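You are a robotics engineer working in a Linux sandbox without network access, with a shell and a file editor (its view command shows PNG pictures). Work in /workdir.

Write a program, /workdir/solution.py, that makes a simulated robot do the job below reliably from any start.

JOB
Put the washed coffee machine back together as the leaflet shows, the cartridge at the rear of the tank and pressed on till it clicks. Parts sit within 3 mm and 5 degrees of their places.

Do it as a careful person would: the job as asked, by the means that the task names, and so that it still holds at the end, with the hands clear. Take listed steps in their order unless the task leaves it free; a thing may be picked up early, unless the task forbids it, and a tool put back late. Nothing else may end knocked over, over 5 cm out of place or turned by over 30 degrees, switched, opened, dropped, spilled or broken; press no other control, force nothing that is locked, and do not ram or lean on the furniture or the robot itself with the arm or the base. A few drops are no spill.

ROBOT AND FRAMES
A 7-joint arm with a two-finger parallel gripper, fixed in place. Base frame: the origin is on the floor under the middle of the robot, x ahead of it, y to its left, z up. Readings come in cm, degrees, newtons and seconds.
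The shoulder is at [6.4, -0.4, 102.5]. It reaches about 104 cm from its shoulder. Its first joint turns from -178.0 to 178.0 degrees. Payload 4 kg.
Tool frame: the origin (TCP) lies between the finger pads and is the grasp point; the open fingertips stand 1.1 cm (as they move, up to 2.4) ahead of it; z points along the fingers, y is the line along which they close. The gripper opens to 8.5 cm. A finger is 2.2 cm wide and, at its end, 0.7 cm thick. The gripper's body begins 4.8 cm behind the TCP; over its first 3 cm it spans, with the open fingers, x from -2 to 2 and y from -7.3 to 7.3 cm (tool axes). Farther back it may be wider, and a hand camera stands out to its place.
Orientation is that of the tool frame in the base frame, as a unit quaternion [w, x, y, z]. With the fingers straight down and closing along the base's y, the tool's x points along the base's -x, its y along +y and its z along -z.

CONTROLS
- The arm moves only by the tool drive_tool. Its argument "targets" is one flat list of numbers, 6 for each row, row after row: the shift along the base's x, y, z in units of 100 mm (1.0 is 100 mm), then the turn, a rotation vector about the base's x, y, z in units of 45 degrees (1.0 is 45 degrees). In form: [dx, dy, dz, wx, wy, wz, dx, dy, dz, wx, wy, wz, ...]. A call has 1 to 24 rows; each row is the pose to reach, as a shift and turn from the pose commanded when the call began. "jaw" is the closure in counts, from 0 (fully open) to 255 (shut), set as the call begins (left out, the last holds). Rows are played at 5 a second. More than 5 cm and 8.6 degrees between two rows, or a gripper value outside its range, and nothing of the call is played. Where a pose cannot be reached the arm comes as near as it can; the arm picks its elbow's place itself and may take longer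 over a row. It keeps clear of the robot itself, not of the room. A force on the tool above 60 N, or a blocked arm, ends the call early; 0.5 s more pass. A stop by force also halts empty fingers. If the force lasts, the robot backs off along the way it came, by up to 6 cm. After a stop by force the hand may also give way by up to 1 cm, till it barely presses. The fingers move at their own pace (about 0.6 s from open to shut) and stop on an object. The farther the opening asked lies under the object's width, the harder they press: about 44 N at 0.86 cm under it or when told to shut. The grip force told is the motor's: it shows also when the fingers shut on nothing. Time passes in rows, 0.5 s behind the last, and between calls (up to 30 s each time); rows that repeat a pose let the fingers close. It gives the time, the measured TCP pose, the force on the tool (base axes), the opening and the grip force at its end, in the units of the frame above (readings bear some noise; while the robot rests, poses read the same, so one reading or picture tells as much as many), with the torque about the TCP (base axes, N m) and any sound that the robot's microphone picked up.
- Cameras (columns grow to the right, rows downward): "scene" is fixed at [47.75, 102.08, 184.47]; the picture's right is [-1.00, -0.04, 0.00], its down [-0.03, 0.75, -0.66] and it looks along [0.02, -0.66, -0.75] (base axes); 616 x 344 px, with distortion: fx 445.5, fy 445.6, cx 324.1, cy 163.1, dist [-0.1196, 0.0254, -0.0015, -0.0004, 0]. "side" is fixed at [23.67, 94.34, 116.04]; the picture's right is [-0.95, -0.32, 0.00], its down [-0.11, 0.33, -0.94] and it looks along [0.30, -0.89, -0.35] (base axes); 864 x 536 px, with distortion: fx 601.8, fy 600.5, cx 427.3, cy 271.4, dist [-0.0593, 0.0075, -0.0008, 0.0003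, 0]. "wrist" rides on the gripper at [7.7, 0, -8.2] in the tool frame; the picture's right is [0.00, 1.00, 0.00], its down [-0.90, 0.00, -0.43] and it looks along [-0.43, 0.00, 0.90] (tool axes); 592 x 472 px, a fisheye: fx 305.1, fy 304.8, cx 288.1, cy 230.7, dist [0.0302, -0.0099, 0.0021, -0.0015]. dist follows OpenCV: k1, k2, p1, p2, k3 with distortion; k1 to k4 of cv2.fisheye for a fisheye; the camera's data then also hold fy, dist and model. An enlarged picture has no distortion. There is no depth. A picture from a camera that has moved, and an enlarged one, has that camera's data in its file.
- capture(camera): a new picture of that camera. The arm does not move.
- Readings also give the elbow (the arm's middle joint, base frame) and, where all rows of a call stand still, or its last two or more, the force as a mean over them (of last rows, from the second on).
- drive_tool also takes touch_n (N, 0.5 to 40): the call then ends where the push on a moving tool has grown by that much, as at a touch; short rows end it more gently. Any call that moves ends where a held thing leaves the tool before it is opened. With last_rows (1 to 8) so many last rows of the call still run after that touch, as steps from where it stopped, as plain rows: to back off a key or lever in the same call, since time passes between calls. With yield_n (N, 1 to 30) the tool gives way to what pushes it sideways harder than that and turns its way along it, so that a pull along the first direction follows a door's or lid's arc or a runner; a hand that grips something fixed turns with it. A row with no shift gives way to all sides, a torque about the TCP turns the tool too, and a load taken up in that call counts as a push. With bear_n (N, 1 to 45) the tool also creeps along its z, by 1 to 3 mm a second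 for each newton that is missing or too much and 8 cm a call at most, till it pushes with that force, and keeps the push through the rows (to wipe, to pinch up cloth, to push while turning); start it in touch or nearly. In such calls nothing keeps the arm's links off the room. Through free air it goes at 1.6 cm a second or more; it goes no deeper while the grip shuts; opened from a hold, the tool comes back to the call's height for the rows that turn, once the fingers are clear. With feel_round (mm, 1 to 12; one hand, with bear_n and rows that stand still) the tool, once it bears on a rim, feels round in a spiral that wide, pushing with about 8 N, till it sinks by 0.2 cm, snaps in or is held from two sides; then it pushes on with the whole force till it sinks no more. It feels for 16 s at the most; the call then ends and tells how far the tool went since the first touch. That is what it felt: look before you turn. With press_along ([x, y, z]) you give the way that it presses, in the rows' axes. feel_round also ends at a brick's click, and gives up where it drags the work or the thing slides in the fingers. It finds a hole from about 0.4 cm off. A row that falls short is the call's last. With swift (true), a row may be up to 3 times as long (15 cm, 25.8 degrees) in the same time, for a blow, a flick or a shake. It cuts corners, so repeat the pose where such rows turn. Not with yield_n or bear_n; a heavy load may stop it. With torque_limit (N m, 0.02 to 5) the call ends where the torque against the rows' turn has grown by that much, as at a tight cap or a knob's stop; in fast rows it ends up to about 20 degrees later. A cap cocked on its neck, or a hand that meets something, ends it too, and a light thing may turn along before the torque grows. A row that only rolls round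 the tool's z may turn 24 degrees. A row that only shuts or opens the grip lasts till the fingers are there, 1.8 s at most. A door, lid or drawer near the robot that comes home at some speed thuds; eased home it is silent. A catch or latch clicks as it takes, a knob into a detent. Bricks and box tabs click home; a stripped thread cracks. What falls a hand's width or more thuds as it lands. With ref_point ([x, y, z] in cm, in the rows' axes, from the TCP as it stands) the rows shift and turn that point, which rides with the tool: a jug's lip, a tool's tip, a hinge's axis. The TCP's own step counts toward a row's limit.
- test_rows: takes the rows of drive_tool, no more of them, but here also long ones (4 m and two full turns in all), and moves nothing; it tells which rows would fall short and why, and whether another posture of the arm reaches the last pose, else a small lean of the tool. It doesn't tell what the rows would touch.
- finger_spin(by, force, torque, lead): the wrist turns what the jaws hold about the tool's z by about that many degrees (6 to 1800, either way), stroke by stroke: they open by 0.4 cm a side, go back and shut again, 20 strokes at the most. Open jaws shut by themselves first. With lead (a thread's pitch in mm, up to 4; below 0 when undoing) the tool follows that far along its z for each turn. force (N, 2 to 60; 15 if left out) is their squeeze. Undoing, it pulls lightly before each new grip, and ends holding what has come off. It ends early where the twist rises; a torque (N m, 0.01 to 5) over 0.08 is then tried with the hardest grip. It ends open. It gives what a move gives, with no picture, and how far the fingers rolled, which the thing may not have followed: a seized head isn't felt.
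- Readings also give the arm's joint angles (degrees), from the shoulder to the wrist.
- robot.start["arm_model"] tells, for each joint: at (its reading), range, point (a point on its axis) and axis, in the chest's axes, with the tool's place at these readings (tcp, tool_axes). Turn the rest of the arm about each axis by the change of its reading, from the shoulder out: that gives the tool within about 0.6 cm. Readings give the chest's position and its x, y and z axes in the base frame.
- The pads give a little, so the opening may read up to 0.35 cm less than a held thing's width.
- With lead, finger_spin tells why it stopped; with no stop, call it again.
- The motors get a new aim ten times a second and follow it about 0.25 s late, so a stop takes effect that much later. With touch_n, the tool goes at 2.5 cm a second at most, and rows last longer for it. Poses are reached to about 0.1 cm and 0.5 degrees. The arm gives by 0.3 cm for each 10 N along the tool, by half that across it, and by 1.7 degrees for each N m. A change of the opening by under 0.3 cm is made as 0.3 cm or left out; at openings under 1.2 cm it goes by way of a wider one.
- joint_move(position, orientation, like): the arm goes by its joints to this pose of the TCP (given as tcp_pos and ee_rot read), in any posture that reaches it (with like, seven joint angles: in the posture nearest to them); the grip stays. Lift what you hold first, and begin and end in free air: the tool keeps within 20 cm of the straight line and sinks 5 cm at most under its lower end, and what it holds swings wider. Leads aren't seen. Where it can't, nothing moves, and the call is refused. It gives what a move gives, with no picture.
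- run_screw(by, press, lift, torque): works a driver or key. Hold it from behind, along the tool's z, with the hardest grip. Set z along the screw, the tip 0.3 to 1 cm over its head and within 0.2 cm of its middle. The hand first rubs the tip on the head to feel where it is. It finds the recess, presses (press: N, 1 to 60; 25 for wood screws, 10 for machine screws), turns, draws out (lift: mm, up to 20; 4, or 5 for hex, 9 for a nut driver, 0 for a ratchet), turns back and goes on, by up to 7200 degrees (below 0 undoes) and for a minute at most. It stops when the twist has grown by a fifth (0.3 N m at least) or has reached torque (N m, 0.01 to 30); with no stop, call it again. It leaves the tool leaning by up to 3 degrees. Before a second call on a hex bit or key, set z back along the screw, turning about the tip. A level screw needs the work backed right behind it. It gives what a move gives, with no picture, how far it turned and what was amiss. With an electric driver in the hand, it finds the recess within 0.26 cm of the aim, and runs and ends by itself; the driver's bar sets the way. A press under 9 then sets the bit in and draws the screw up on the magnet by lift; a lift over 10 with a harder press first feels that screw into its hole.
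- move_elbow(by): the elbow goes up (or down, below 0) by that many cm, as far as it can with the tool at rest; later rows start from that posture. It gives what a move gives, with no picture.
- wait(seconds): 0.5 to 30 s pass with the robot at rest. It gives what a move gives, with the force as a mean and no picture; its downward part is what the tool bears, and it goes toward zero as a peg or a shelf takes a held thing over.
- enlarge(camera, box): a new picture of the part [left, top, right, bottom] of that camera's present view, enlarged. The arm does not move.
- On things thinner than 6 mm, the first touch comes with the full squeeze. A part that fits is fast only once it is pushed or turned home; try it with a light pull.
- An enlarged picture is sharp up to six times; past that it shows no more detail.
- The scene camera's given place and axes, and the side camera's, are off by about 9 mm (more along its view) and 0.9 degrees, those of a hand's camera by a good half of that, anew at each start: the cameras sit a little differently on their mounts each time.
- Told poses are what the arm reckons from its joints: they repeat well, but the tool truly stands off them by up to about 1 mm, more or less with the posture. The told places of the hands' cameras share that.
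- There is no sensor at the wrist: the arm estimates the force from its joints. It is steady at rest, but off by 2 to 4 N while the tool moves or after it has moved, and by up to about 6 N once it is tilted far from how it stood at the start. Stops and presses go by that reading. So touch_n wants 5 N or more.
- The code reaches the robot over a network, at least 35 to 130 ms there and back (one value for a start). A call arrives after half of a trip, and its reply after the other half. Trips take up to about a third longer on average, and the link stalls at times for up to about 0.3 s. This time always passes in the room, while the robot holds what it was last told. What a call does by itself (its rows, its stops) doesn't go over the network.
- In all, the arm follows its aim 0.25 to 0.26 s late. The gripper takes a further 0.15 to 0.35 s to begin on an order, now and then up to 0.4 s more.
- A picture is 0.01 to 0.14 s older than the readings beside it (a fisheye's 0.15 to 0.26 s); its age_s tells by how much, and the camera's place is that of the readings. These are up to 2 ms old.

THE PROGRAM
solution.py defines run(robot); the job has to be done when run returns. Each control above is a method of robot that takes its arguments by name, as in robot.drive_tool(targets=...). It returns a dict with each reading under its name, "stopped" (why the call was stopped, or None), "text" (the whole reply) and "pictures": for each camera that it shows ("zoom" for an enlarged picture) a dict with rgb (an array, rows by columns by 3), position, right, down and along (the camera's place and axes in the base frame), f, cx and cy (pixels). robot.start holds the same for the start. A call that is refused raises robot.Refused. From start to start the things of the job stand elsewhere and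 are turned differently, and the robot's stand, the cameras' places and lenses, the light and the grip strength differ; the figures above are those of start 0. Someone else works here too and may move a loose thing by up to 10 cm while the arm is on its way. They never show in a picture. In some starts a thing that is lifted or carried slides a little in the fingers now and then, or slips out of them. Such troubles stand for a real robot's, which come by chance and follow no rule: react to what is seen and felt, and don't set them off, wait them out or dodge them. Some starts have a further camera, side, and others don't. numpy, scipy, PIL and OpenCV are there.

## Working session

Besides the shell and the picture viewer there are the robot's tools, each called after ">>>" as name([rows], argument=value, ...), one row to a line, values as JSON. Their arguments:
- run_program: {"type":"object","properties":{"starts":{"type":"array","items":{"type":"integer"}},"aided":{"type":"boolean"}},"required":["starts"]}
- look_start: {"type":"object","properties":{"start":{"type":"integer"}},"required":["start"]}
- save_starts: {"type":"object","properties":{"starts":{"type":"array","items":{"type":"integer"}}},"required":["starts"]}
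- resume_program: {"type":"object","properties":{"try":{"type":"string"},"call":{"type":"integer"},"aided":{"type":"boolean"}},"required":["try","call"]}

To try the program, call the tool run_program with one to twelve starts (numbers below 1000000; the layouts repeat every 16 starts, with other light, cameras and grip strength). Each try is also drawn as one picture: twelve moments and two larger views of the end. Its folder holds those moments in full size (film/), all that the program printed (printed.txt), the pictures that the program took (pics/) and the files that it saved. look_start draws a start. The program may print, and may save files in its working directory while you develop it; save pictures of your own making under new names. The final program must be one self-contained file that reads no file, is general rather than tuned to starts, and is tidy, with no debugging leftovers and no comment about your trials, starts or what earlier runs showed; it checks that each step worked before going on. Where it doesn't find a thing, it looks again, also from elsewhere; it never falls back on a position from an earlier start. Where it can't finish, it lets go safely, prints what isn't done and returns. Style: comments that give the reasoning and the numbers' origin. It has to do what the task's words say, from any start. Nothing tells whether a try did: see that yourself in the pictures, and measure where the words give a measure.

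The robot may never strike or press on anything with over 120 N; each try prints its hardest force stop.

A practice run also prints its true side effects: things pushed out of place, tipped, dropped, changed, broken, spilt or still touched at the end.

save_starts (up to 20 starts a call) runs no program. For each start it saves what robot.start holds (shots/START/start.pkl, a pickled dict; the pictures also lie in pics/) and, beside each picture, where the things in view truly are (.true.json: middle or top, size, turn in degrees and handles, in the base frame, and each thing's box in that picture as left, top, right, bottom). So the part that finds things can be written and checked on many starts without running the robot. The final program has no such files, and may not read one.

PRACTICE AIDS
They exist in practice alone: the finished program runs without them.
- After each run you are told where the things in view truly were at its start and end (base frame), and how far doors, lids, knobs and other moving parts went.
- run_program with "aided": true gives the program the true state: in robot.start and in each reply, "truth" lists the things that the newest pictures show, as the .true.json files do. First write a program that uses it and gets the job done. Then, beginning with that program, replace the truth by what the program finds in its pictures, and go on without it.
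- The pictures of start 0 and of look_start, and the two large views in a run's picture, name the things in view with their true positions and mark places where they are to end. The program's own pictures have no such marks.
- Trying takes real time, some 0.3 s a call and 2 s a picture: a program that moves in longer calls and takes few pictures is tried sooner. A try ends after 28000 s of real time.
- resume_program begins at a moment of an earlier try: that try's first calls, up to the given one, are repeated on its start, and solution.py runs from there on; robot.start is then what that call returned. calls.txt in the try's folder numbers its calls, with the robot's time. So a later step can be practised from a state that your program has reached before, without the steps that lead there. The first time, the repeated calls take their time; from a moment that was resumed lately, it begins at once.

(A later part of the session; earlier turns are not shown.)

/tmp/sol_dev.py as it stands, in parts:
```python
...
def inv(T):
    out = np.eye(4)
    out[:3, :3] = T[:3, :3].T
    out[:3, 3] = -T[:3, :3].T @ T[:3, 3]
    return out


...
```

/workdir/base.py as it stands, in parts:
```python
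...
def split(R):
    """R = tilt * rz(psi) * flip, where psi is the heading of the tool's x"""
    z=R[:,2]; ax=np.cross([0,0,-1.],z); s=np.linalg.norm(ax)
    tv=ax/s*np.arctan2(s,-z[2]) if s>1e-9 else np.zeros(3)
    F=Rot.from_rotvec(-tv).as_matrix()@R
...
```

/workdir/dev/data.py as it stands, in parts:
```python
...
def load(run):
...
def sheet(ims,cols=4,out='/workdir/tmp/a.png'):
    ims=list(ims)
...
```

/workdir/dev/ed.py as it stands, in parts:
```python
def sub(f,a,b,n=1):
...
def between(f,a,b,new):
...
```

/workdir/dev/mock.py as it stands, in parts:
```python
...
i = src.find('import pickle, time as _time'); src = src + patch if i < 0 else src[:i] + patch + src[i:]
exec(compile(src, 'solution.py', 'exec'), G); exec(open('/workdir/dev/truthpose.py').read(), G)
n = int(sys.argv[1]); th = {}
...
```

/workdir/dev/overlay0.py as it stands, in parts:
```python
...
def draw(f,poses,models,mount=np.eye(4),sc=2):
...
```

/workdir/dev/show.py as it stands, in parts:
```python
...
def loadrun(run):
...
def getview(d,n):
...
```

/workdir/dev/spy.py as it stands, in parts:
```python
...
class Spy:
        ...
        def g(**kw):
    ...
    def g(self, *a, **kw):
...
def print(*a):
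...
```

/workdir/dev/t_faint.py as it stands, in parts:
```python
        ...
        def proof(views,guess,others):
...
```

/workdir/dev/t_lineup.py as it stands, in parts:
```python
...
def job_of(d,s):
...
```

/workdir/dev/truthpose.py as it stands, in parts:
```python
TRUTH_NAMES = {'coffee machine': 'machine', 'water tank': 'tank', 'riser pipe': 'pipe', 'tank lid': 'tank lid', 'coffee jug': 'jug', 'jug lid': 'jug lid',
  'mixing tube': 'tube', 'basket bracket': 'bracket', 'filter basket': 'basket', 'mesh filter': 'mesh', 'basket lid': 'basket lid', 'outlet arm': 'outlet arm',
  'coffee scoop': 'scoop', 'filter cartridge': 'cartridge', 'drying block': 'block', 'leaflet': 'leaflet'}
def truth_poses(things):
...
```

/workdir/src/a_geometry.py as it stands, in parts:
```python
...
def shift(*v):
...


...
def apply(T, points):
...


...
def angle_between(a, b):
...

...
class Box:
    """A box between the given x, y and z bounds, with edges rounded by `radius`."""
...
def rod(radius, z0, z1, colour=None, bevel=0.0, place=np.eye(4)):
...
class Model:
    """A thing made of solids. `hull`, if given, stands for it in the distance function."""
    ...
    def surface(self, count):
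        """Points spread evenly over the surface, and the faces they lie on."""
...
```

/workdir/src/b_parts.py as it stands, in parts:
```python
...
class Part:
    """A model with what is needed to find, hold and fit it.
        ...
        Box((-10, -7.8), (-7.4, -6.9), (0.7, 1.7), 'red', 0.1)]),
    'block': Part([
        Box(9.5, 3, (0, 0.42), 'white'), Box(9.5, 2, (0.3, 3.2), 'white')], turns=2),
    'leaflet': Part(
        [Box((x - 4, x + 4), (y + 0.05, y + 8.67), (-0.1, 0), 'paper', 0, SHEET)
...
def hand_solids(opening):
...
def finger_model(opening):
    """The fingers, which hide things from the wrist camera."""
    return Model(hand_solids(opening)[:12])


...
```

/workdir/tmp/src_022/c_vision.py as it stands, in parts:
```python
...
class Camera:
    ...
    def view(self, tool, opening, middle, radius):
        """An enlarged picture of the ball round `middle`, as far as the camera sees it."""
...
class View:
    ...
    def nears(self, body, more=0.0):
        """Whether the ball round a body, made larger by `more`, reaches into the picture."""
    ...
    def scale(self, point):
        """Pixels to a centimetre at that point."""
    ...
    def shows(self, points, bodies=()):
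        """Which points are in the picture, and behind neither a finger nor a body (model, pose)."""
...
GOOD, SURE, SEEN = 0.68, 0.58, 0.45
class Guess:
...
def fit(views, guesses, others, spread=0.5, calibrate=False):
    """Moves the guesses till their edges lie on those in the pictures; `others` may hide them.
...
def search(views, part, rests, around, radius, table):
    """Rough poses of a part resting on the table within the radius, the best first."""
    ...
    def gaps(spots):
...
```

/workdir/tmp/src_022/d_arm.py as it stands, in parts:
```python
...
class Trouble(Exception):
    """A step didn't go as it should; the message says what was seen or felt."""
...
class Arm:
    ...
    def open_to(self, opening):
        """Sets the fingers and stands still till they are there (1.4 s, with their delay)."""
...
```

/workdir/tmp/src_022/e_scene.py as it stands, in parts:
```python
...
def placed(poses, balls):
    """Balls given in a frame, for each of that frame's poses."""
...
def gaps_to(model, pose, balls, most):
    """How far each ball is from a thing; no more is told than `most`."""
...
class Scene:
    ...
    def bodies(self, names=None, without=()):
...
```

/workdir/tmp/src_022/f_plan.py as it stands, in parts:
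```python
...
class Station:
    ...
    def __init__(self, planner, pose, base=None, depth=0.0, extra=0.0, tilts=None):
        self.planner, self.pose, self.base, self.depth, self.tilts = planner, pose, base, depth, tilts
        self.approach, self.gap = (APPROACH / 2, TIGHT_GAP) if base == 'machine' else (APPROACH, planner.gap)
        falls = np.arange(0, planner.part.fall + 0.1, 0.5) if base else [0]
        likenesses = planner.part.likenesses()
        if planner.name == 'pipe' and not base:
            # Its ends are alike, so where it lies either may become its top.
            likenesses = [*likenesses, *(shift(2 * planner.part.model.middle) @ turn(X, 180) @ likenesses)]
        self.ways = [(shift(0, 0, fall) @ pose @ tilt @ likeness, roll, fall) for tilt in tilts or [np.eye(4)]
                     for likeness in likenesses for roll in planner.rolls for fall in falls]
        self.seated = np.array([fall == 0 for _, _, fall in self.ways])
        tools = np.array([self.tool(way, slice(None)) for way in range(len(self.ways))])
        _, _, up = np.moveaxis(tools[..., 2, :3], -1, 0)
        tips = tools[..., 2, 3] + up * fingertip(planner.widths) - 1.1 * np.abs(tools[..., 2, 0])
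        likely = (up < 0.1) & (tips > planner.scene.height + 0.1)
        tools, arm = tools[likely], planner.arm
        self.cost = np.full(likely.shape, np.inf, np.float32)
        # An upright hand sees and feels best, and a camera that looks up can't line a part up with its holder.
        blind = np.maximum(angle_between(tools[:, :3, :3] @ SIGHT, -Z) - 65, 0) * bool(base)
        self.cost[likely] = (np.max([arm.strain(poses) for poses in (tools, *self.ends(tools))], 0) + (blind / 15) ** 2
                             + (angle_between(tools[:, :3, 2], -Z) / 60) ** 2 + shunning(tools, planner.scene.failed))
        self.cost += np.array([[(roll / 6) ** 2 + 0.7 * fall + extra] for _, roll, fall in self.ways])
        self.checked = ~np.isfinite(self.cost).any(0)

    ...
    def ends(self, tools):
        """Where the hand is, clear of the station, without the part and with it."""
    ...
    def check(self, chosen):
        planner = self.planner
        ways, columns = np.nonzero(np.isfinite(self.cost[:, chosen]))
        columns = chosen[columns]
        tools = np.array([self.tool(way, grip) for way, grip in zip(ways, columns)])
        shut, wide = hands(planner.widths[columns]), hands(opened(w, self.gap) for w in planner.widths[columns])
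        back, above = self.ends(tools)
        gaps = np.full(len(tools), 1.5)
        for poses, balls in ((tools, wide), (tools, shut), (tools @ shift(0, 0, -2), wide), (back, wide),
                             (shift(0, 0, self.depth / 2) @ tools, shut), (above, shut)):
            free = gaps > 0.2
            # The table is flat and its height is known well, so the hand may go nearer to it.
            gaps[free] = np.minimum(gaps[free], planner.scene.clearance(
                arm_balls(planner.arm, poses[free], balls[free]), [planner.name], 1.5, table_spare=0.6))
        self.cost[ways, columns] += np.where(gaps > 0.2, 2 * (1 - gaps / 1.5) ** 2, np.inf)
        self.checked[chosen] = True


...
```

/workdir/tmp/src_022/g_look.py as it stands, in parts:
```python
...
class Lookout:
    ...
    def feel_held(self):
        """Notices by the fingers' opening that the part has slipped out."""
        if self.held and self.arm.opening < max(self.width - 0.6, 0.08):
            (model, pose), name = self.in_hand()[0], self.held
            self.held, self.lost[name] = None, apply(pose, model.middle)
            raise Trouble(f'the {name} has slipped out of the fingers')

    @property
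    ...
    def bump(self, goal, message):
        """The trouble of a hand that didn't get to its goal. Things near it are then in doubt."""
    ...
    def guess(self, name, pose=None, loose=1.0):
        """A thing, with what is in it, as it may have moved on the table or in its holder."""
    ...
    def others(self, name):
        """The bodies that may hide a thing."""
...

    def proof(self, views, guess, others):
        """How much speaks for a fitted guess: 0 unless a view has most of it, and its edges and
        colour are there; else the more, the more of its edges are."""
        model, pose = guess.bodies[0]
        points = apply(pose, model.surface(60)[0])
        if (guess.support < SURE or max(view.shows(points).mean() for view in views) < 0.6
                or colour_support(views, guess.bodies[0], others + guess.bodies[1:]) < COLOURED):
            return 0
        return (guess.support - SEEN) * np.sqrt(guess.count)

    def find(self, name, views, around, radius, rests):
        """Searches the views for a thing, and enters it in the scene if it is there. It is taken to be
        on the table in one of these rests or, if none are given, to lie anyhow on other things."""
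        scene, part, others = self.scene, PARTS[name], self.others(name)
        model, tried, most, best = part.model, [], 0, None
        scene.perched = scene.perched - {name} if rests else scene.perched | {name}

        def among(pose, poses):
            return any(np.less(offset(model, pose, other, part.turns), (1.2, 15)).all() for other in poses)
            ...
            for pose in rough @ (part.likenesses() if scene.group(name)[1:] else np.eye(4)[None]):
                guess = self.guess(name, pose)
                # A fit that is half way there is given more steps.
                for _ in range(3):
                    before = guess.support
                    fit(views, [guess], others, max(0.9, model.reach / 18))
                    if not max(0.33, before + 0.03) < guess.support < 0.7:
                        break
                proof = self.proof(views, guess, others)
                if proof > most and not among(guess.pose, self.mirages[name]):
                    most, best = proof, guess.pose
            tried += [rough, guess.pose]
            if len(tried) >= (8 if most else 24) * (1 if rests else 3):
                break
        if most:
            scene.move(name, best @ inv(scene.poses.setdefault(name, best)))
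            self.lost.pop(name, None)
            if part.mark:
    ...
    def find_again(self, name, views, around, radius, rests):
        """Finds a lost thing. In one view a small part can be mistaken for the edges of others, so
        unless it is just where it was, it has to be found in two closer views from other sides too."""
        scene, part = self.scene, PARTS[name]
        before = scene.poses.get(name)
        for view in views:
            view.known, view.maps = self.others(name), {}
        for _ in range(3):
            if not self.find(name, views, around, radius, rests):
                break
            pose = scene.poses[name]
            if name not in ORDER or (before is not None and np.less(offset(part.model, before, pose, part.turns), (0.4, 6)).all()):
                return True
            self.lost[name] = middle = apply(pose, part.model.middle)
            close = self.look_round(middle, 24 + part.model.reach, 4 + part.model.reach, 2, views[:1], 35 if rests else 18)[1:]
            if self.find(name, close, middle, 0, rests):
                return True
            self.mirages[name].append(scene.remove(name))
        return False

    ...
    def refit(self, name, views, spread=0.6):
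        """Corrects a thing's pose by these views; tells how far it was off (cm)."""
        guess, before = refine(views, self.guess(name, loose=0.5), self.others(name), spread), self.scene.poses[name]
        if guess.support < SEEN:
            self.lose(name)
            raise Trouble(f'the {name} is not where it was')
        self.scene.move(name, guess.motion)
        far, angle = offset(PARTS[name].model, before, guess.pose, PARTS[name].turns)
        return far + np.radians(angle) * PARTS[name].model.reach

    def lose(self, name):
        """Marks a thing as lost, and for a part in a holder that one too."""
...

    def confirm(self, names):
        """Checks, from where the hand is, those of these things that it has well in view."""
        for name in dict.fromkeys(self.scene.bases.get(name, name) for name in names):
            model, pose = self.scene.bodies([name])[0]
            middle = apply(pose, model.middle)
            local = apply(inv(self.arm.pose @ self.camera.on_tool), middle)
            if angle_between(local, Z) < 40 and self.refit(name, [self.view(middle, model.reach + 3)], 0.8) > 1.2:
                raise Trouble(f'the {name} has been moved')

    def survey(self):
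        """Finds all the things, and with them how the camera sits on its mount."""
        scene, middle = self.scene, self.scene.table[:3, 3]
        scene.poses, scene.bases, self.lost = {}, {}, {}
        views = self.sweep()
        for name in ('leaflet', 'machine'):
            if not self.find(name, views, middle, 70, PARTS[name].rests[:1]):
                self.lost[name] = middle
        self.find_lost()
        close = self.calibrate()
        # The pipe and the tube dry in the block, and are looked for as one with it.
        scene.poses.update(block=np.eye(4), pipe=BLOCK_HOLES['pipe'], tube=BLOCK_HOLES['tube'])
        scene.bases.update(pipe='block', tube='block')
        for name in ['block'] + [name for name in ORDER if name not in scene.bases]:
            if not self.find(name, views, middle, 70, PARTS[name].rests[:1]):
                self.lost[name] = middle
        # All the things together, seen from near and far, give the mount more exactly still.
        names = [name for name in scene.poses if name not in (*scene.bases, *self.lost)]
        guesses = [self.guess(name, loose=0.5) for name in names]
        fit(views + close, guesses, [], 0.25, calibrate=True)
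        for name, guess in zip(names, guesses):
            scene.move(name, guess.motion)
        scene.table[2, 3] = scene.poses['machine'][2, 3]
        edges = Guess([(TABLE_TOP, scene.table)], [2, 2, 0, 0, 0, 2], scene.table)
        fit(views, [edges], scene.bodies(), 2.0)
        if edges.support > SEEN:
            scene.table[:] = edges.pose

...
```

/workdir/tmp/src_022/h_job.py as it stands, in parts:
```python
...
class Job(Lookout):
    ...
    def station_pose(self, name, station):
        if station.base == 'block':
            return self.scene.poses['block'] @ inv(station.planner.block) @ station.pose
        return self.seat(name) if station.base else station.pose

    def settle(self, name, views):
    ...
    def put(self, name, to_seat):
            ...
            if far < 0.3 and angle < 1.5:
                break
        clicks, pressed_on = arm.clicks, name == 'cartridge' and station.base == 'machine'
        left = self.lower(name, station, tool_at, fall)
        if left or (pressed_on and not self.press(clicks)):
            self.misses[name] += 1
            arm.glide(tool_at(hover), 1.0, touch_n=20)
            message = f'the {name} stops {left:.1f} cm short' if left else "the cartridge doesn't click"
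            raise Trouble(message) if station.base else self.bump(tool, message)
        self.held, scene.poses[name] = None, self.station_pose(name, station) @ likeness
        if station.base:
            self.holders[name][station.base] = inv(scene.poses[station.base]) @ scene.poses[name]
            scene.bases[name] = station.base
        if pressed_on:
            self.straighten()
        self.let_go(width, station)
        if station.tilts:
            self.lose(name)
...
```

```bash
cd /workdir; rm -rf tmp/src_022b; cp -r src tmp/src_022b; cd dev; cat ed.py; cat > /tmp/e1.py <<'E'
import sys; sys.path.insert(0,'/workdir/dev')
from ed import *
sub('b_parts',"""    'block': Part([
        Box(9.5, 3, (0, 0.42), 'white'), Box(9.5, 2, (0.3, 3.2), 'white')], turns=2),
""","""    # Of the block's three holes, which differ in size, the middle one looks the same from both ends.
    'block': Part([
        Box(9.5, 3, (0, 0.42), 'white'), Box(9.5, 2, (0.3, 3.2), 'white'), rod(0.575, 3.1, 3.201, 'dark')], turns=2),
""")
sub('f_plan',"""        falls = np.arange(0, planner.part.fall + 0.1, 0.5) if base else [0]
""","""        if base == 'block' and planner.name == 'scoop':
            # Its bowl, 2.4 cm wider than its handle, has to slide down between the fingers.
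            self.gap += 1.2
        falls = np.arange(0, planner.part.fall + 0.1, 0.5) if base else [0]
""")
sub('f_plan',"""        self.cost[ways, columns] += np.where(gaps > 0.2,""","""        # A part that slides the last of the way must not land on the hand.
        falling = ~self.seated[ways]
        if falling.any():
            after = np.array([inv(pose) @ shift(0, 0, fall) for pose, _, fall in self.ways])[ways[falling]] @ tools[falling]
            room = np.min([gaps_to(planner.part.model, np.eye(4), placed(after @ shift(0, 0, -out), wide[falling]), 1).min(-1)
                           for out in (0, 1.5, 3)], 0)
            gaps[falling] *= room > 0.15
        self.cost[ways, columns] += np.where(gaps > 0.2,""")
sub('g_look',"""        if guess.support < SEEN:
            self.lose(name)
            raise Trouble(f'the {name} is not where it was')
""","""        if guess.support < SEEN and guess.count < 40:
            # Next to nothing of it is in view, so the pictures tell nothing.
            return 0
        if guess.support < SEEN:
            self.lose(name)
            raise Trouble(f'the {name} is not where it was')
""")
sub('g_look',"def proof(self, views, guess, others):","def proof(self, views, guess, others, least=SURE):")
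sub('g_look',"if (guess.support < SURE or max(view","if (guess.support < least or max(view")
sub('g_look',"def find(self, name, views, around, radius, rests):","def find(self, name, views, around, radius, rests, least=SURE):")
sub('g_look',"""                proof = self.proof(views, guess, others)
""","""                proof = self.proof(views, guess, others, least)
""")
sub('g_look',"""            if self.find(name, close, middle, 0, rests):
""","""            # Close up, faint inner edges count too, so less support has to do.
            if self.find(name, close, middle, 0, rests, least=0.49):
""")
sub('g_look',"""            self.held, self.lost[name] = None, apply(pose, model.middle)
""","""            self.held, self.lost[name] = None, apply(pose, model.middle)
            self.arm.open_to(self.width + 0.3)
""")
sub('h_job',"""            raise Trouble(message) if station.base else self.bump(tool, message)
""","""            if station.base == 'block':
                self.lose('block')
            raise Trouble(message) if station.base else self.bump(tool, message)
""")
E
python3 /tmp/e1.py; grep -n "fit block" ../runs/022_start1016/log.txt | tail -12
```

```text
def sub(f,a,b,n=1):
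    p='/workdir/src/'+f; s=open(p).read(); assert s.count(a)==n,(f,a,s.count(a)); open(p,'w').write(s.replace(a,b))
def between(f,a,b,new):
    p='/workdir/src/'+f; s=open(p).read(); i=s.index(a); j=s.index(b,i) if b else len(s); open(p,'w').write(s[:i]+new+s[j:])
2377:[ 694 1469.2]   > refit block
2378:[ 694 1469.2]    fit block sup 0.50 n 38 moved [-0.02 -0.   -0.  ] [ 0.   -0.    0.13]
2379:[ 694 1469.2]    fit block sup 0.50 n 37 moved [-0.03 -0.   -0.  ] [ 0.   -0.    0.18]
2380:[ 694 1469.2]    fit block sup 0.50 n 38 moved [ 0.69  0.06 -0.  ] [0.   0.   0.79]
2381:[ 694 1469.2]    fit block sup 0.52 n 41 moved [-0.74 -0.07 -0.  ] [ 0.   -0.   -0.26]
2382:[ 694 1469.2]    fit block sup 0.53 n 47 moved [ 0.    0.61 -0.  ] [ 0.   -0.   -0.18]
2383:[ 694 1469.2]    fit block sup 0.51 n 39 moved [-0.08 -0.01 -0.  ] [ 0.   -0.   -0.05]
2384:[ 694 1469.2]    fit block sup 0.50 n 39 moved [ 0.04  0.04 -0.  ] [ 0.   -0.    2.04]
2385:[ 694 1469.2]    fit block sup 0.48 n 40 moved [-0.09 -0.01 -0.  ] [ 0.    0.   -2.18]
2410:[ 704 1491.2]   > refit block
2411:[ 704 1491.2]    fit block sup 0.76 n 456 moved [ 0.05  0.08 -0.  ] [-0.   -0.   -0.32]
2412:[ 704 1491.2]    fit block sup 0.76 n 457 moved [ 0.05  0.09 -0.  ] [-0.   -0.   -0.32]Traceback (most recent call last):
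  File "/tmp/e1.py", line 3, in <module>
    sub('b_parts',"""    'block': Part([
    ~~~^^^^^^^^^^^^^^^^^^^^^^^^^^^^^^^^^
            Box(9.5, 3, (0, 0.42), 'white'), Box(9.5, 2, (0.3, 3.2), 'white')], turns=2),
            ^^^^^^^^^^^^^^^^^^^^^^^^^^^^^^^^^^^^^^^^^^^^^^^^^^^^^^^^^^^^^^^^^^^^^^^^^^^^^
    ...<2 lines>...
            Box(9.5, 3, (0, 0.42), 'white'), Box(9.5, 2, (0.3, 3.2), 'white'), rod(0.575, 3.1, 3.201, 'dark')], turns=2),
            ^^^^^^^^^^^^^^^^^^^^^^^^^^^^^^^^^^^^^^^^^^^^^^^^^^^^^^^^^^^^^^^^^^^^^^^^^^^^^^^^^^^^^^^^^^^^^^^^^^^^^^^^^^^^^
    """)
    ^^^^
  File "/workdir/dev/ed.py", line 2, in sub
    p='/workdir/src/'+f; s=open(p).read(); assert s.count(a)==n,(f,a,s.count(a)); open(p,'w').write(s.replace(a,b))
                           ~~~~^^^
FileNotFoundError: [Errno 2] No such file or directory: '/workdir/src/b_parts'
```

```bash
cd /workdir/dev; cat t_lineup.py | head -40; cat data.py | head -50; cat mock.py | head -80
```

```text
"""relative error (held part vs machine) at line-ups, with variants of the machine's z give"""
from t_route import *
import re
def job_of(d,s):
    r=R(); r.start=d['start']; job=Job(r); job.scene.poses={k:frame(p[:3,3],*p[:3,:3].T) for k,p in s['poses'].items()}; job.scene.bases=dict(s['bases']); job.scene.table[:]=s['table']; job.camera.mount=s['mount']
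    job.held,job.grip,job.width,job.lost=s['held'],s['grip'],s['width'],dict(s['lost']); vars(job).update(s['extra'])
    job.arm.pose,job.arm.angles,job.arm.opening=s['tool'],s['angles'],s['opening']; return job
if __name__=='__main__':
  rows=[]
  for run in sorted(glob.glob('/workdir/runs/01[67]_*')+glob.glob('/workdir/runs/02*')):
    if not os.path.exists(run+'/shots.pkl'): continue
    d=pickle.load(open(run+'/shots.pkl','rb')); L=open(run+'/log.txt').read().split('\n')
    ns=[int(L[i+1].split('view')[1]) for i,l in enumerate(L) if '> line_up' in l and 'view' in L[i+1] and any('refit machine' in x for x in L[i:i+30])]
    for n in ns:
        v,s,nx=getview(d,n)
        if not s['held'] or 'coffee machine' not in s['fresh']: continue
        T={TRUTH_NAMES.get(k):t for k,t in s['things'].items() if k in s['fresh']}
        if s['held'] not in T: continue
        job=job_of(d,s); v.camera=job.camera; name=s['held']
        if np.linalg.norm((job.in_hand()[0][1]-job.seat(name))[:2,3])>1.5: continue
        job.grip=nx['grip'] if nx['held']==name else s['grip']
        model,pose=job.in_hand()[0]; eh=apply(pose,model.middle)-T[name]['centre']
        M=shift(T['machine']['centre'])@turn(Z,T['machine']['yaw'])@shift(-PARTS['machine'].model.middle-[0,0.2,-0.125])
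        out=[]
        for gz,gt in ((0,0),(0.02,0),(0.1,0),(0.1,0.3)):
            g=job.guess('machine',loose=0.5); g.give[2]=gz; g.give[3:5]=gt
            g=refine([v],g,job.others('machine'),0.35)
            em=apply(g.pose,PARTS[name].seat[:3,3]+model.middle)-apply(M,PARTS[name].seat[:3,3]+model.middle)
            out.append(eh-em)
        slant=angle_between(v.pose[:3,2],-Z)
        rows.append((slant,name,run.split('/')[-1],n,np.array(out)))
  pickle.dump(rows,open('/workdir/tmp/lineup.pkl','wb'))
  for lo,hi in ((0,25),(25,40),(40,55),(55,70),(70,120)):
    E=np.array([r[4] for r in rows if lo<=r[0]<hi])
    if len(E): print(lo,hi,len(E),'xy rms',np.sqrt((E[...,:2]**2).sum(-1).mean(0)),'p90',np.percentile(np.linalg.norm(E[...,:2],axis=-1),90,axis=0),'z',E[...,2].mean(0),E[...,2].std(0))
import sys,pickle,time,glob,os; sys.path.insert(0,'/workdir/src')
from c_vision import *
from PIL import Image
np.set_printoptions(suppress=True,precision=2,linewidth=200)
class Cam: 
    def __init__(s): s.mount=np.eye(4)
def mkview(v,cam):
    t=v['told']; cam.on_tool=inv(v['tool'])@t; w=View(dict(rgb=v['rgb'],position=t[:3,3],right=t[:3,0],down=t[:3,1],along=t[:3,2],f=v['f'],cx=v['centre'][0],cy=v['centre'][1]),cam,v['tool'],v['opening']); w.kind=v.get('kind'); return w
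exec(open('/workdir/dev/truthpose.py').read())
import json
def start_truth(s):
    th={}
    for f in glob.glob(f'/workdir/shots/{s%16}/pics/*.true.json'):
        for t in json.load(open(f))['things']: th[t['name']]=t
    return truth_poses(th.values())
def load(run):
    d=pickle.load(open(f'/workdir/runs/{run}/survey.pkl','rb')); cam=Cam()
    cam.table=d['table']; d['cam']=cam; d['start']=start_truth(int(run.split('start')[1])); d['views']=[mkview(v,cam) for v in d['views']]; return d
def draw(view,bodies,others=(),size=480,gamma=.8):
    im=cv2.resize(((view.rgb/255.)**gamma*255).astype(np.uint8),(size,size),interpolation=cv2.INTER_CUBIC); k=size/view.size[0]
    for b in bodies:
        e=view.edges(b,list(bodies)+list(others))
        for (u,v) in (view.pixels(apply(b[1],e['points']))+.5)*k-.5:
            if 0<=u<size-1 and 0<=v<size-1: im[int(round(v)),int(round(u))]=(0,255,0); im[min(int(round(v))+1,size-1),int(round(u))]=(255,0,255)
    return im
def sheet(ims,cols=4,out='/workdir/tmp/a.png'):
    ims=list(ims)
    while len(ims)%cols: ims.append(ims[0]*0)
    Image.fromarray(np.vstack([np.hstack(ims[i:i+cols]) for i in range(0,len(ims),cols)])).save(out)
RUNS=sorted(r.split('/')[-2] for r in glob.glob('/workdir/runs/*/survey.pkl') if '009_' not in r)
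def level(model,pose): return shift(*apply(pose,model.middle)[:2],pose[2,3])
"""mock.py START [fail..] : runs solution.py (dev or final) against a kinematic mock with perfect sight"""
import sys, os, pickle, json, glob, numpy as np, time
from scipy.spatial.transform import Rotation as R
os.makedirs(f'/workdir/tmp/mock{sys.argv[1]}', exist_ok=True); os.chdir(f'/workdir/tmp/mock{sys.argv[1]}')
src = open('/workdir/solution.py').read(); G = {'__name__': 'sol'}
patch = '''
def fit(views, guesses, others, *a, **k):
    for g in guesses: g.support, g.count = 0.8, 300
def _find(self, name, views, around, radius, rests):
    if name not in TRUE: return False
    self.scene.move(name, TRUE[name] @ inv(self.scene.poses.setdefault(name, TRUE[name]))); self.lost.pop(name, None); return True
Lookout.find = _find
Lookout.tell_ends = lambda self, name: self.untold.discard(name)
'''
i = src.find('import pickle, time as _time'); src = src + patch if i < 0 else src[:i] + patch + src[i:]
exec(compile(src, 'solution.py', 'exec'), G); exec(open('/workdir/dev/truthpose.py').read(), G)
n = int(sys.argv[1]); th = {}
for f in glob.glob(f'/workdir/shots/{n}/pics/*.true.json'):
    for t in json.load(open(f))['things']: th[t['name']] = t
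G['TRUE'] = G['truth_poses'](th.values())
G['TRUE'].update({'leaflet': p for l, p in pickle.load(open('/workdir/dev/leaflets.pkl', 'rb')).items() if l == n % 16})
jobs = []; init = G['Job'].__init__
def init2(s, r): jobs.append(s); init(s, r)
G['Job'].__init__ = init2
class Robot:
    class Refused(Exception): pass
    def __init__(s):
        s.start = pickle.load(open(f'/workdir/shots/{n}/start.pkl', 'rb')); s.p = np.array(s.start['tcp_pos'], float); s.r = R.from_quat(np.roll(s.start['ee_rot'], -1))
        s.w = 8.5; s.q = s.start['joint angles']; s.t = 0; s.calls = 0; s.pics = 0
    def pose(s): T = np.eye(4); T[:3, :3] = s.r.as_matrix(); T[:3, 3] = s.p; return T
    def reply(s, **k):
        s.calls += 1
        return dict(time_s=s.t, tcp_pos=list(s.p), ee_rot=list(np.roll(s.r.as_quat(), 1)), contact_force=[0, 0, 0], gripper_width=s.w, stopped=None, text='', **{'joint angles': list(s.q)}, **k)
    def drive_tool(s, targets, jaw=None, **o):
        rows = np.reshape(targets, (-1, 6)); assert 1 <= len(rows) <= 24; d = np.diff(np.vstack([np.zeros(6), rows]), axis=0)
        assert np.linalg.norm(d[:, :3], axis=1).max() <= .5 and np.linalg.norm(d[:, 3:], axis=1).max() * 45 <= 8.6, d
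        s.p = s.p + rows[-1, :3] * 10; s.r = R.from_rotvec(rows[-1, 3:] * 45, degrees=True) * s.r; s.t += .5 + .2 * len(rows)
        if np.abs(rows).max() > 0: s.q = jobs[0].arm.angles_for(s.pose(), s.q[4])
        if jaw is not None:
            s.w = 8.5 * (1 - jaw / 255); fr = sys._getframe()
            while fr and fr.f_code.co_name not in ('grasp', 'let_go', 'travel'): fr = fr.f_back
            if fr and fr.f_code.co_name == 'grasp': s.w = fr.f_locals['width']
        return s.reply(**({'heard': 'snap'} if o.get('bear_n', 0) > 20 else {}))
    def joint_move(s, position, orientation, like):
        s.p = np.array(position); s.r = R.from_quat(np.roll(orientation, -1)); s.q = like; s.t += 4; return s.reply()
    def capture(s, camera): return {}
    def enlarge(s, camera, box):
        T = s.pose() @ jobs[0].camera.on_tool; w = s.start['pictures']['wrist']; k = 592 / (box[2] - box[0]); s.pics += 1
        return dict(pictures=dict(zoom=dict(rgb=np.zeros((592, 592, 3), np.uint8), position=T[:3, 3], right=T[:3, 0], down=T[:3, 1], along=T[:3, 2], f=w['f'] * k * .8, cx=(w['cx'] - box[0]) * k, cy=(w['cy'] - box[1]) * k)))
rb = Robot(); t = time.time(); G['run'](rb); print(n, 'calls', rb.calls, 'pics', rb.pics, 'sim', round(rb.t), 'real', round(time.time() - t))
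```

```bash
cd /workdir/dev; sed -i "s#p='/workdir/src/'+f;#p='/workdir/src/'+f.removesuffix('.py')+'.py';#" ed.py; python3 /tmp/e1.py; cd ..; python3 - <<'E'
import glob,re,collections
c=collections.defaultdict(list)
for f in glob.glob('runs/02*/log.txt')+glob.glob('runs/017*/log.txt'):
    L=open(f).read().split('\n')
    for i,l in enumerate(L):
        m=re.search(r'> refit (.*)',l)
        if m and 'refit_held' not in l:
            k=re.search(r'sup ([\d.]+) n (\d+)',L[i+1])
            if k: c[m[1]].append((int(k[2]),float(k[1])))
for n,v in c.items():
    v.sort(); print(n,len(v),v[:6])
E
```

```text
tank 221 [(225, 0.76), (226, 0.66), (227, 0.68), (227, 0.75), (227, 0.78), (228, 0.76)]
machine 573 [(38, 0.78), (44, 0.67), (48, 0.7), (51, 0.66), (51, 0.81), (60, 0.74)]
cartridge 243 [(0, 0.0), (0, 0.0), (71, 0.7), (83, 0.72), (116, 0.59), (122, 0.58)]
block 86 [(0, 0.0), (0, 0.0), (0, 0.0), (16, 0.5), (38, 0.5), (40, 0.65)]
pipe 58 [(59, 0.69), (62, 0.72), (62, 0.73), (62, 0.77), (63, 0.74), (63, 0.76)]
tank lid 98 [(156, 0.87), (157, 0.85), (233, 0.78), (248, 0.71), (256, 0.73), (264, 0.86)]
jug 78 [(483, 0.76), (493, 0.71), (499, 0.79), (517, 0.79), (517, 0.83), (518, 0.75)]
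jug lid 64 [(357, 0.84), (372, 0.91), (381, 0.83), (382, 0.92), (387, 0.9), (391, 0.9)]
tube 40 [(145, 0.9), (149, 0.91), (172, 0.84), (183, 0.83), (186, 0.81), (188, 0.8)]
bracket 59 [(68, 0.49), (132, 0.83), (395, 0.81), (486, 0.76), (525, 0.7), (526, 0.74)]
basket 53 [(347, 0.75), (402, 0.76), (407, 0.79), (496, 0.85), (506, 0.85), (510, 0.81)]
mesh 48 [(376, 0.89), (439, 0.78), (459, 0.75), (462, 0.89), (469, 0.83), (471, 0.85)]
basket lid 51 [(293, 0.74), (305, 0.81), (306, 0.67), (356, 0.86), (358, 0.88), (376, 0.86)]
scoop 91 [(0, 0.0), (0, 0.0), (77, 0.65), (82, 0.7), (84, 0.64), (85, 0.69)]
outlet arm 41 [(139, 0.73), (152, 0.8), (158, 0.86), (159, 0.86), (161, 0.87), (161, 0.87)]
```

```bash
cd /workdir/dev; cat > /tmp/e2.py <<'E'
import sys; sys.path.insert(0,'/workdir/dev')
from ed import *
sub('g_look',"""        if guess.support < SEEN and guess.count < 40:
""","""        if guess.count < 55:
""")
E
python3 /tmp/e2.py; cat > t_neigh.py <<'E'
"""support of bystanders in wide views"""
from t_lineup import *
rows=[]
for run in sorted(glob.glob('/workdir/runs/017_*')+glob.glob('/workdir/runs/022*'))[::2]:
    if not os.path.exists(run+'/shots.pkl'): continue
    d=pickle.load(open(run+'/shots.pkl','rb'))
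    for s in d['shots']:
        if s['kind']!='view' or s['f']>480 or not s['extra']['surveyed'] or s['lost']: continue
        v,s,nx=getview(d,s['n']); job=job_of(d,s); v.camera=job.camera
        T={TRUTH_NAMES.get(k):t for k,t in s['things'].items() if k in s['fresh']}
        for name in job.scene.poses:
            if name in job.scene.bases or name in('leaflet','machine'): continue
            model,pose=job.scene.bodies([name])[0]; others=job.others(name)
            if not v.nears((model,pose)): continue
            sh=v.shows(apply(pose,model.surface(60)[0]),others).mean()
            if sh<0.5: continue
            t=time.time(); g=job.guess(name,loose=0.3); fit([v],[g],others,0.25); t=time.time()-t
            err=np.linalg.norm((apply(pose,model.middle)-T[name]['centre'])[:2]) if name in T else -1
            rows.append((name,sh,g.support,g.count,err,t,run[-13:],s['n'],v.scale(pose[:3,3])))
print(len(rows),'time',np.mean([r[5] for r in rows]))
for r in rows:
    if r[2]<0.5 or r[4]>1.5: print(r[0],'shows %.2f sup %.2f n %d err %.1f'%r[1:5],r[6],r[7],'scale %.0f'%r[8])
E
python3 t_neigh.py 2>&1 | tail -60
```

```text
491 time 0.012442323680807763
basket shows 0.78 sup 0.17 n 142 err 0.1 s/017_start10 176 scale 17
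basket lid shows 1.00 sup 0.46 n 112 err 0.1 s/017_start10 258 scale 10
cartridge shows 0.68 sup 0.21 n 46 err 0.1 s/017_start12 48 scale 22
basket shows 0.70 sup 0.17 n 61 err 0.1 s/017_start12 276 scale 7
block shows 0.85 sup 0.18 n 48 err 0.1 s/017_start12 309 scale 7
scoop shows 1.00 sup 0.21 n 29 err 0.0 s/017_start12 309 scale 9
outlet arm shows 0.67 sup 0.46 n 52 err 0.1 s/017_start12 309 scale 12
block shows 0.93 sup 0.30 n 71 err -1.0 s/017_start12 374 scale 5
scoop shows 1.00 sup 0.24 n 22 err 0.0 s/017_start12 374 scale 6
outlet arm shows 0.97 sup 0.47 n 41 err 0.1 s/017_start12 463 scale 5
bracket shows 1.00 sup 0.38 n 260 err 0.1 s/017_start15 228 scale 10
basket shows 1.00 sup 0.33 n 78 err 0.1 ns/017_start6 68 scale 6
block shows 0.72 sup 0.27 n 113 err -1.0 ns/017_start6 191 scale 9
scoop shows 0.63 sup 0.24 n 37 err 0.1 ns/017_start6 356 scale 12
cartridge shows 1.00 sup 0.50 n 21 err 0.3 022_start1016 56 scale 4
scoop shows 1.00 sup 0.44 n 21 err 0.1 022_start1016 56 scale 4
basket lid shows 0.93 sup 0.41 n 71 err 0.2 022_start1016 131 scale 7
mesh shows 0.60 sup 0.21 n 44 err 0.2 022_start1016 269 scale 6
basket shows 0.63 sup 0.35 n 94 err 0.1 022_start1018 183 scale 18
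jug lid shows 0.82 sup 0.30 n 59 err 0.1 022_start1018 190 scale 7
basket lid shows 1.00 sup 0.28 n 80 err 0.1 022_start1018 190 scale 7
basket shows 0.55 sup 0.44 n 45 err 0.1 022_start1018 230 scale 7
scoop shows 0.70 sup 0.10 n 20 err 0.0 022_start1024 263 scale 7
outlet arm shows 0.75 sup 0.16 n 106 err 8.4 022_start1024 397 scale 18
outlet arm shows 0.97 sup 0.07 n 70 err 8.4 022_start1024 429 scale 9
outlet arm shows 1.00 sup 0.03 n 96 err 8.4 022_start1024 431 scale 10
outlet arm shows 1.00 sup 0.03 n 100 err 8.4 022_start1024 437 scale 10
outlet arm shows 1.00 sup 0.07 n 63 err 8.4 022_start1024 490 scale 8
mesh shows 0.58 sup 0.25 n 44 err 3.1 022_start1024 506 scale 20
outlet arm shows 0.90 sup 0.15 n 54 err 8.4 022_start1024 506 scale 11
outlet arm shows 1.00 sup 0.06 n 76 err 8.4 022_start1024 541 scale 9
outlet arm shows 0.53 sup 0.01 n 43 err 8.4 022_start1024 569 scale 11
outlet arm shows 1.00 sup 0.05 n 87 err 8.4 022_start1024 618 scale 11
outlet arm shows 0.95 sup 0.01 n 66 err 8.4 022_start1024 742 scale 14
outlet arm shows 0.75 sup 0.05 n 73 err 32.4 022_start1024 807 scale 13
outlet arm shows 1.00 sup 0.03 n 94 err 32.4 022_start1024 893 scale 12
```

```bash
cd /workdir/dev; python3 show.py 017_start10 176 -s 420 -b; cp ../tmp/a.png /tmp/p1.png; python3 show.py 017_start12 48 276 309 -s 420 -b; cp ../tmp/a.png /tmp/p2.png;  python3 show.py 022_start1018 183 190 -s 420 -b; python3 -c "
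from PIL import Image
a,b,c=[Image.open(p) for p in ('/tmp/p1.png','/tmp/p2.png','/workdir/tmp/a.png')]
o=Image.new('RGB',(1260,840)); o.paste(b,(0,0)); o.paste(a,(0,420)); o.paste(c,(420,420)); o.save('/workdir/tmp/a.png')"
```

```text
(no output)
```

View /workdir/tmp/a.png

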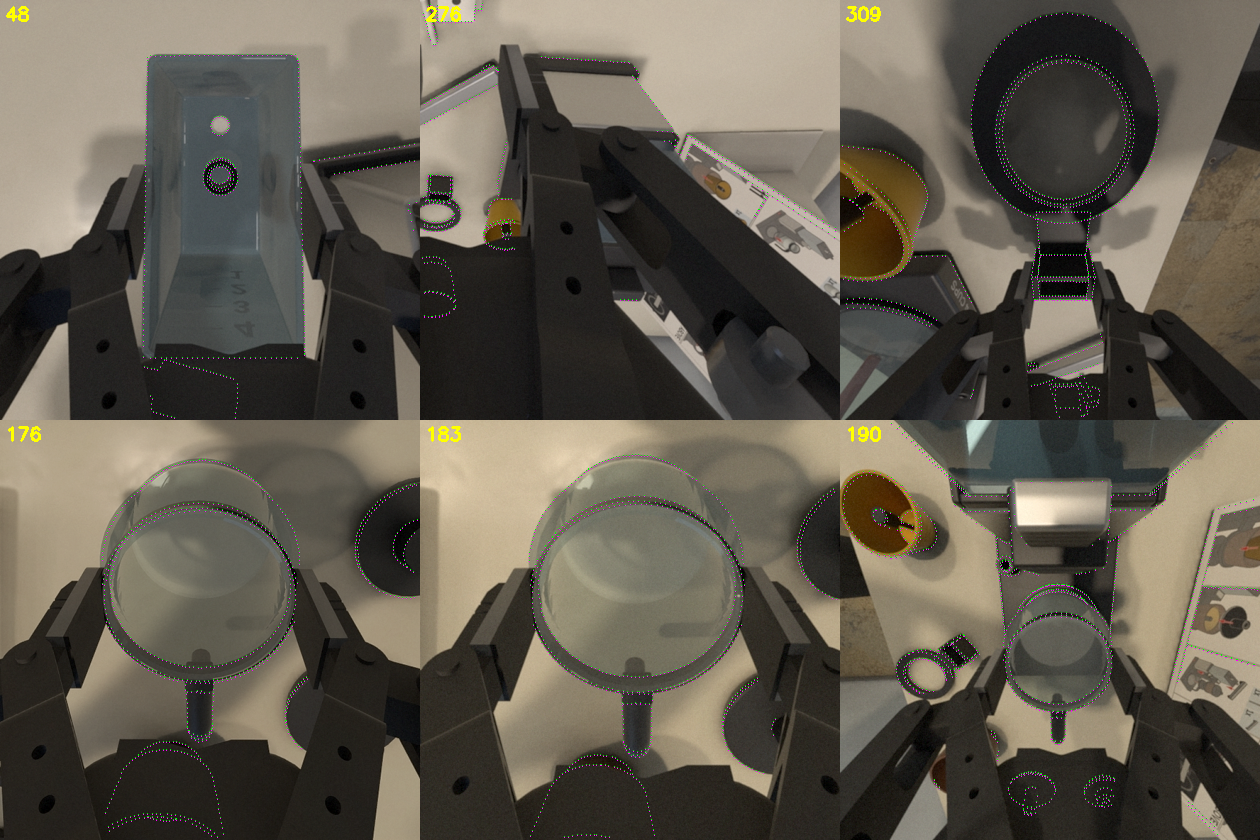

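```bash
cd /workdir/dev; cat > /tmp/palm.py <<'E'
import sys; sys.path.insert(0,'/workdir/dev')
from show import *
ims=[]
for run,n in (('017_start10',176),('017_start12',309),('022_start1018',190)):
    d=loadrun(run); v,s,nx=getview(d,n)
    m=Model([Box(2.0,2.2,(-8.9,-4.8)),rod(3.75,-12,-7.0)])
    ims.append(draw(v,[(m,v.tool)],size=600,gamma=.5)[300:])
sheet(ims,2)
E
python3 /tmp/palm.py
```

```text
(no output)
```

View /workdir/tmp/a.png

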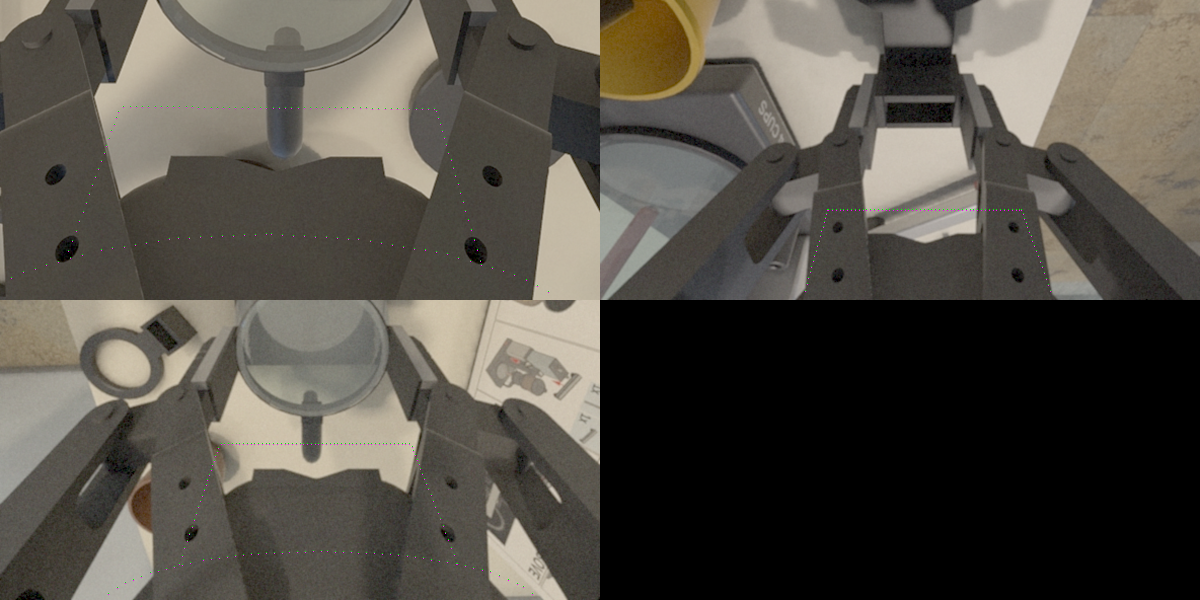

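```bash
cd /workdir/dev; cat > /tmp/e3.py <<'E'
import sys; sys.path.insert(0,'/workdir/dev')
from ed import *
sub('b_parts','''    """The fingers, which hide things from the wrist camera."""
    return Model(hand_solids(opening)[:12])
''','''    """The fingers and the palm, which hide things from the wrist camera."""
    return Model(hand_solids(opening)[:12] + [Box(2.0, 2.6, (-8.9, -5.35))])
''')
between('g_look','    def confirm(self, names):','    def survey(self):','''    def confirm(self, names):
        """Checks, from where the hand is, those of these things that it has well in view. A wide picture
        tells whether other loose things, beside which the hand is to go down, need such a check too."""
        scene, eye = self.scene, self.arm.pose @ self.camera.on_tool
        names = [scene.bases.get(name, name) for name in names]
        wide = self.view(apply(eye, 10 * Z), 99)
        for name in [name for name in scene.poses if name not in (*names, *scene.bases, *self.lost, 'leaflet')]:
            (model, pose), others, guess = scene.bodies([name])[0], self.others(name), self.guess(name, loose=0.3)
            if wide.nears((model, pose)) and wide.shows(apply(pose, model.surface(60)[0]), others).mean() > 0.5:
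                fit([wide], [guess], others, 0.25)
                # Where a thing has gone, under a fifth of its edges are borne out, by shadows and the like.
                names += [name] * bool(guess.count > 40 and guess.support < 0.25)
        for name in dict.fromkeys(names):
            model, pose = scene.bodies([name])[0]
            middle = apply(pose, model.middle)
            if angle_between(apply(inv(eye), middle), Z) < 40 and self.refit(
                    name, [self.view(middle, model.reach + 3)], 0.8) > 1.2:
                raise Trouble(f'the {name} has been moved')

''')
E
python3 /tmp/e3.py && python3 t_neigh.py 2>&1 | tail -32
```

```text
471 time 0.013473040991781118
outlet arm shows 0.97 sup 0.47 n 41 err 0.1 s/017_start12 463 scale 5
cartridge shows 1.00 sup 0.50 n 21 err 0.3 022_start1016 56 scale 4
scoop shows 1.00 sup 0.44 n 21 err 0.1 022_start1016 56 scale 4
outlet arm shows 0.75 sup 0.16 n 106 err 8.4 022_start1024 397 scale 18
outlet arm shows 0.97 sup 0.07 n 70 err 8.4 022_start1024 429 scale 9
outlet arm shows 1.00 sup 0.03 n 96 err 8.4 022_start1024 431 scale 10
outlet arm shows 1.00 sup 0.03 n 100 err 8.4 022_start1024 437 scale 10
outlet arm shows 1.00 sup 0.07 n 63 err 8.4 022_start1024 490 scale 8
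mesh shows 0.58 sup 0.25 n 44 err 3.1 022_start1024 506 scale 20
outlet arm shows 0.90 sup 0.15 n 54 err 8.4 022_start1024 506 scale 11
outlet arm shows 1.00 sup 0.06 n 76 err 8.4 022_start1024 541 scale 9
outlet arm shows 0.53 sup 0.01 n 43 err 8.4 022_start1024 569 scale 11
outlet arm shows 1.00 sup 0.05 n 87 err 8.4 022_start1024 618 scale 11
outlet arm shows 0.95 sup 0.01 n 66 err 8.4 022_start1024 742 scale 14
outlet arm shows 0.75 sup 0.05 n 73 err 32.4 022_start1024 807 scale 13
outlet arm shows 1.00 sup 0.03 n 94 err 32.4 022_start1024 893 scale 12
```

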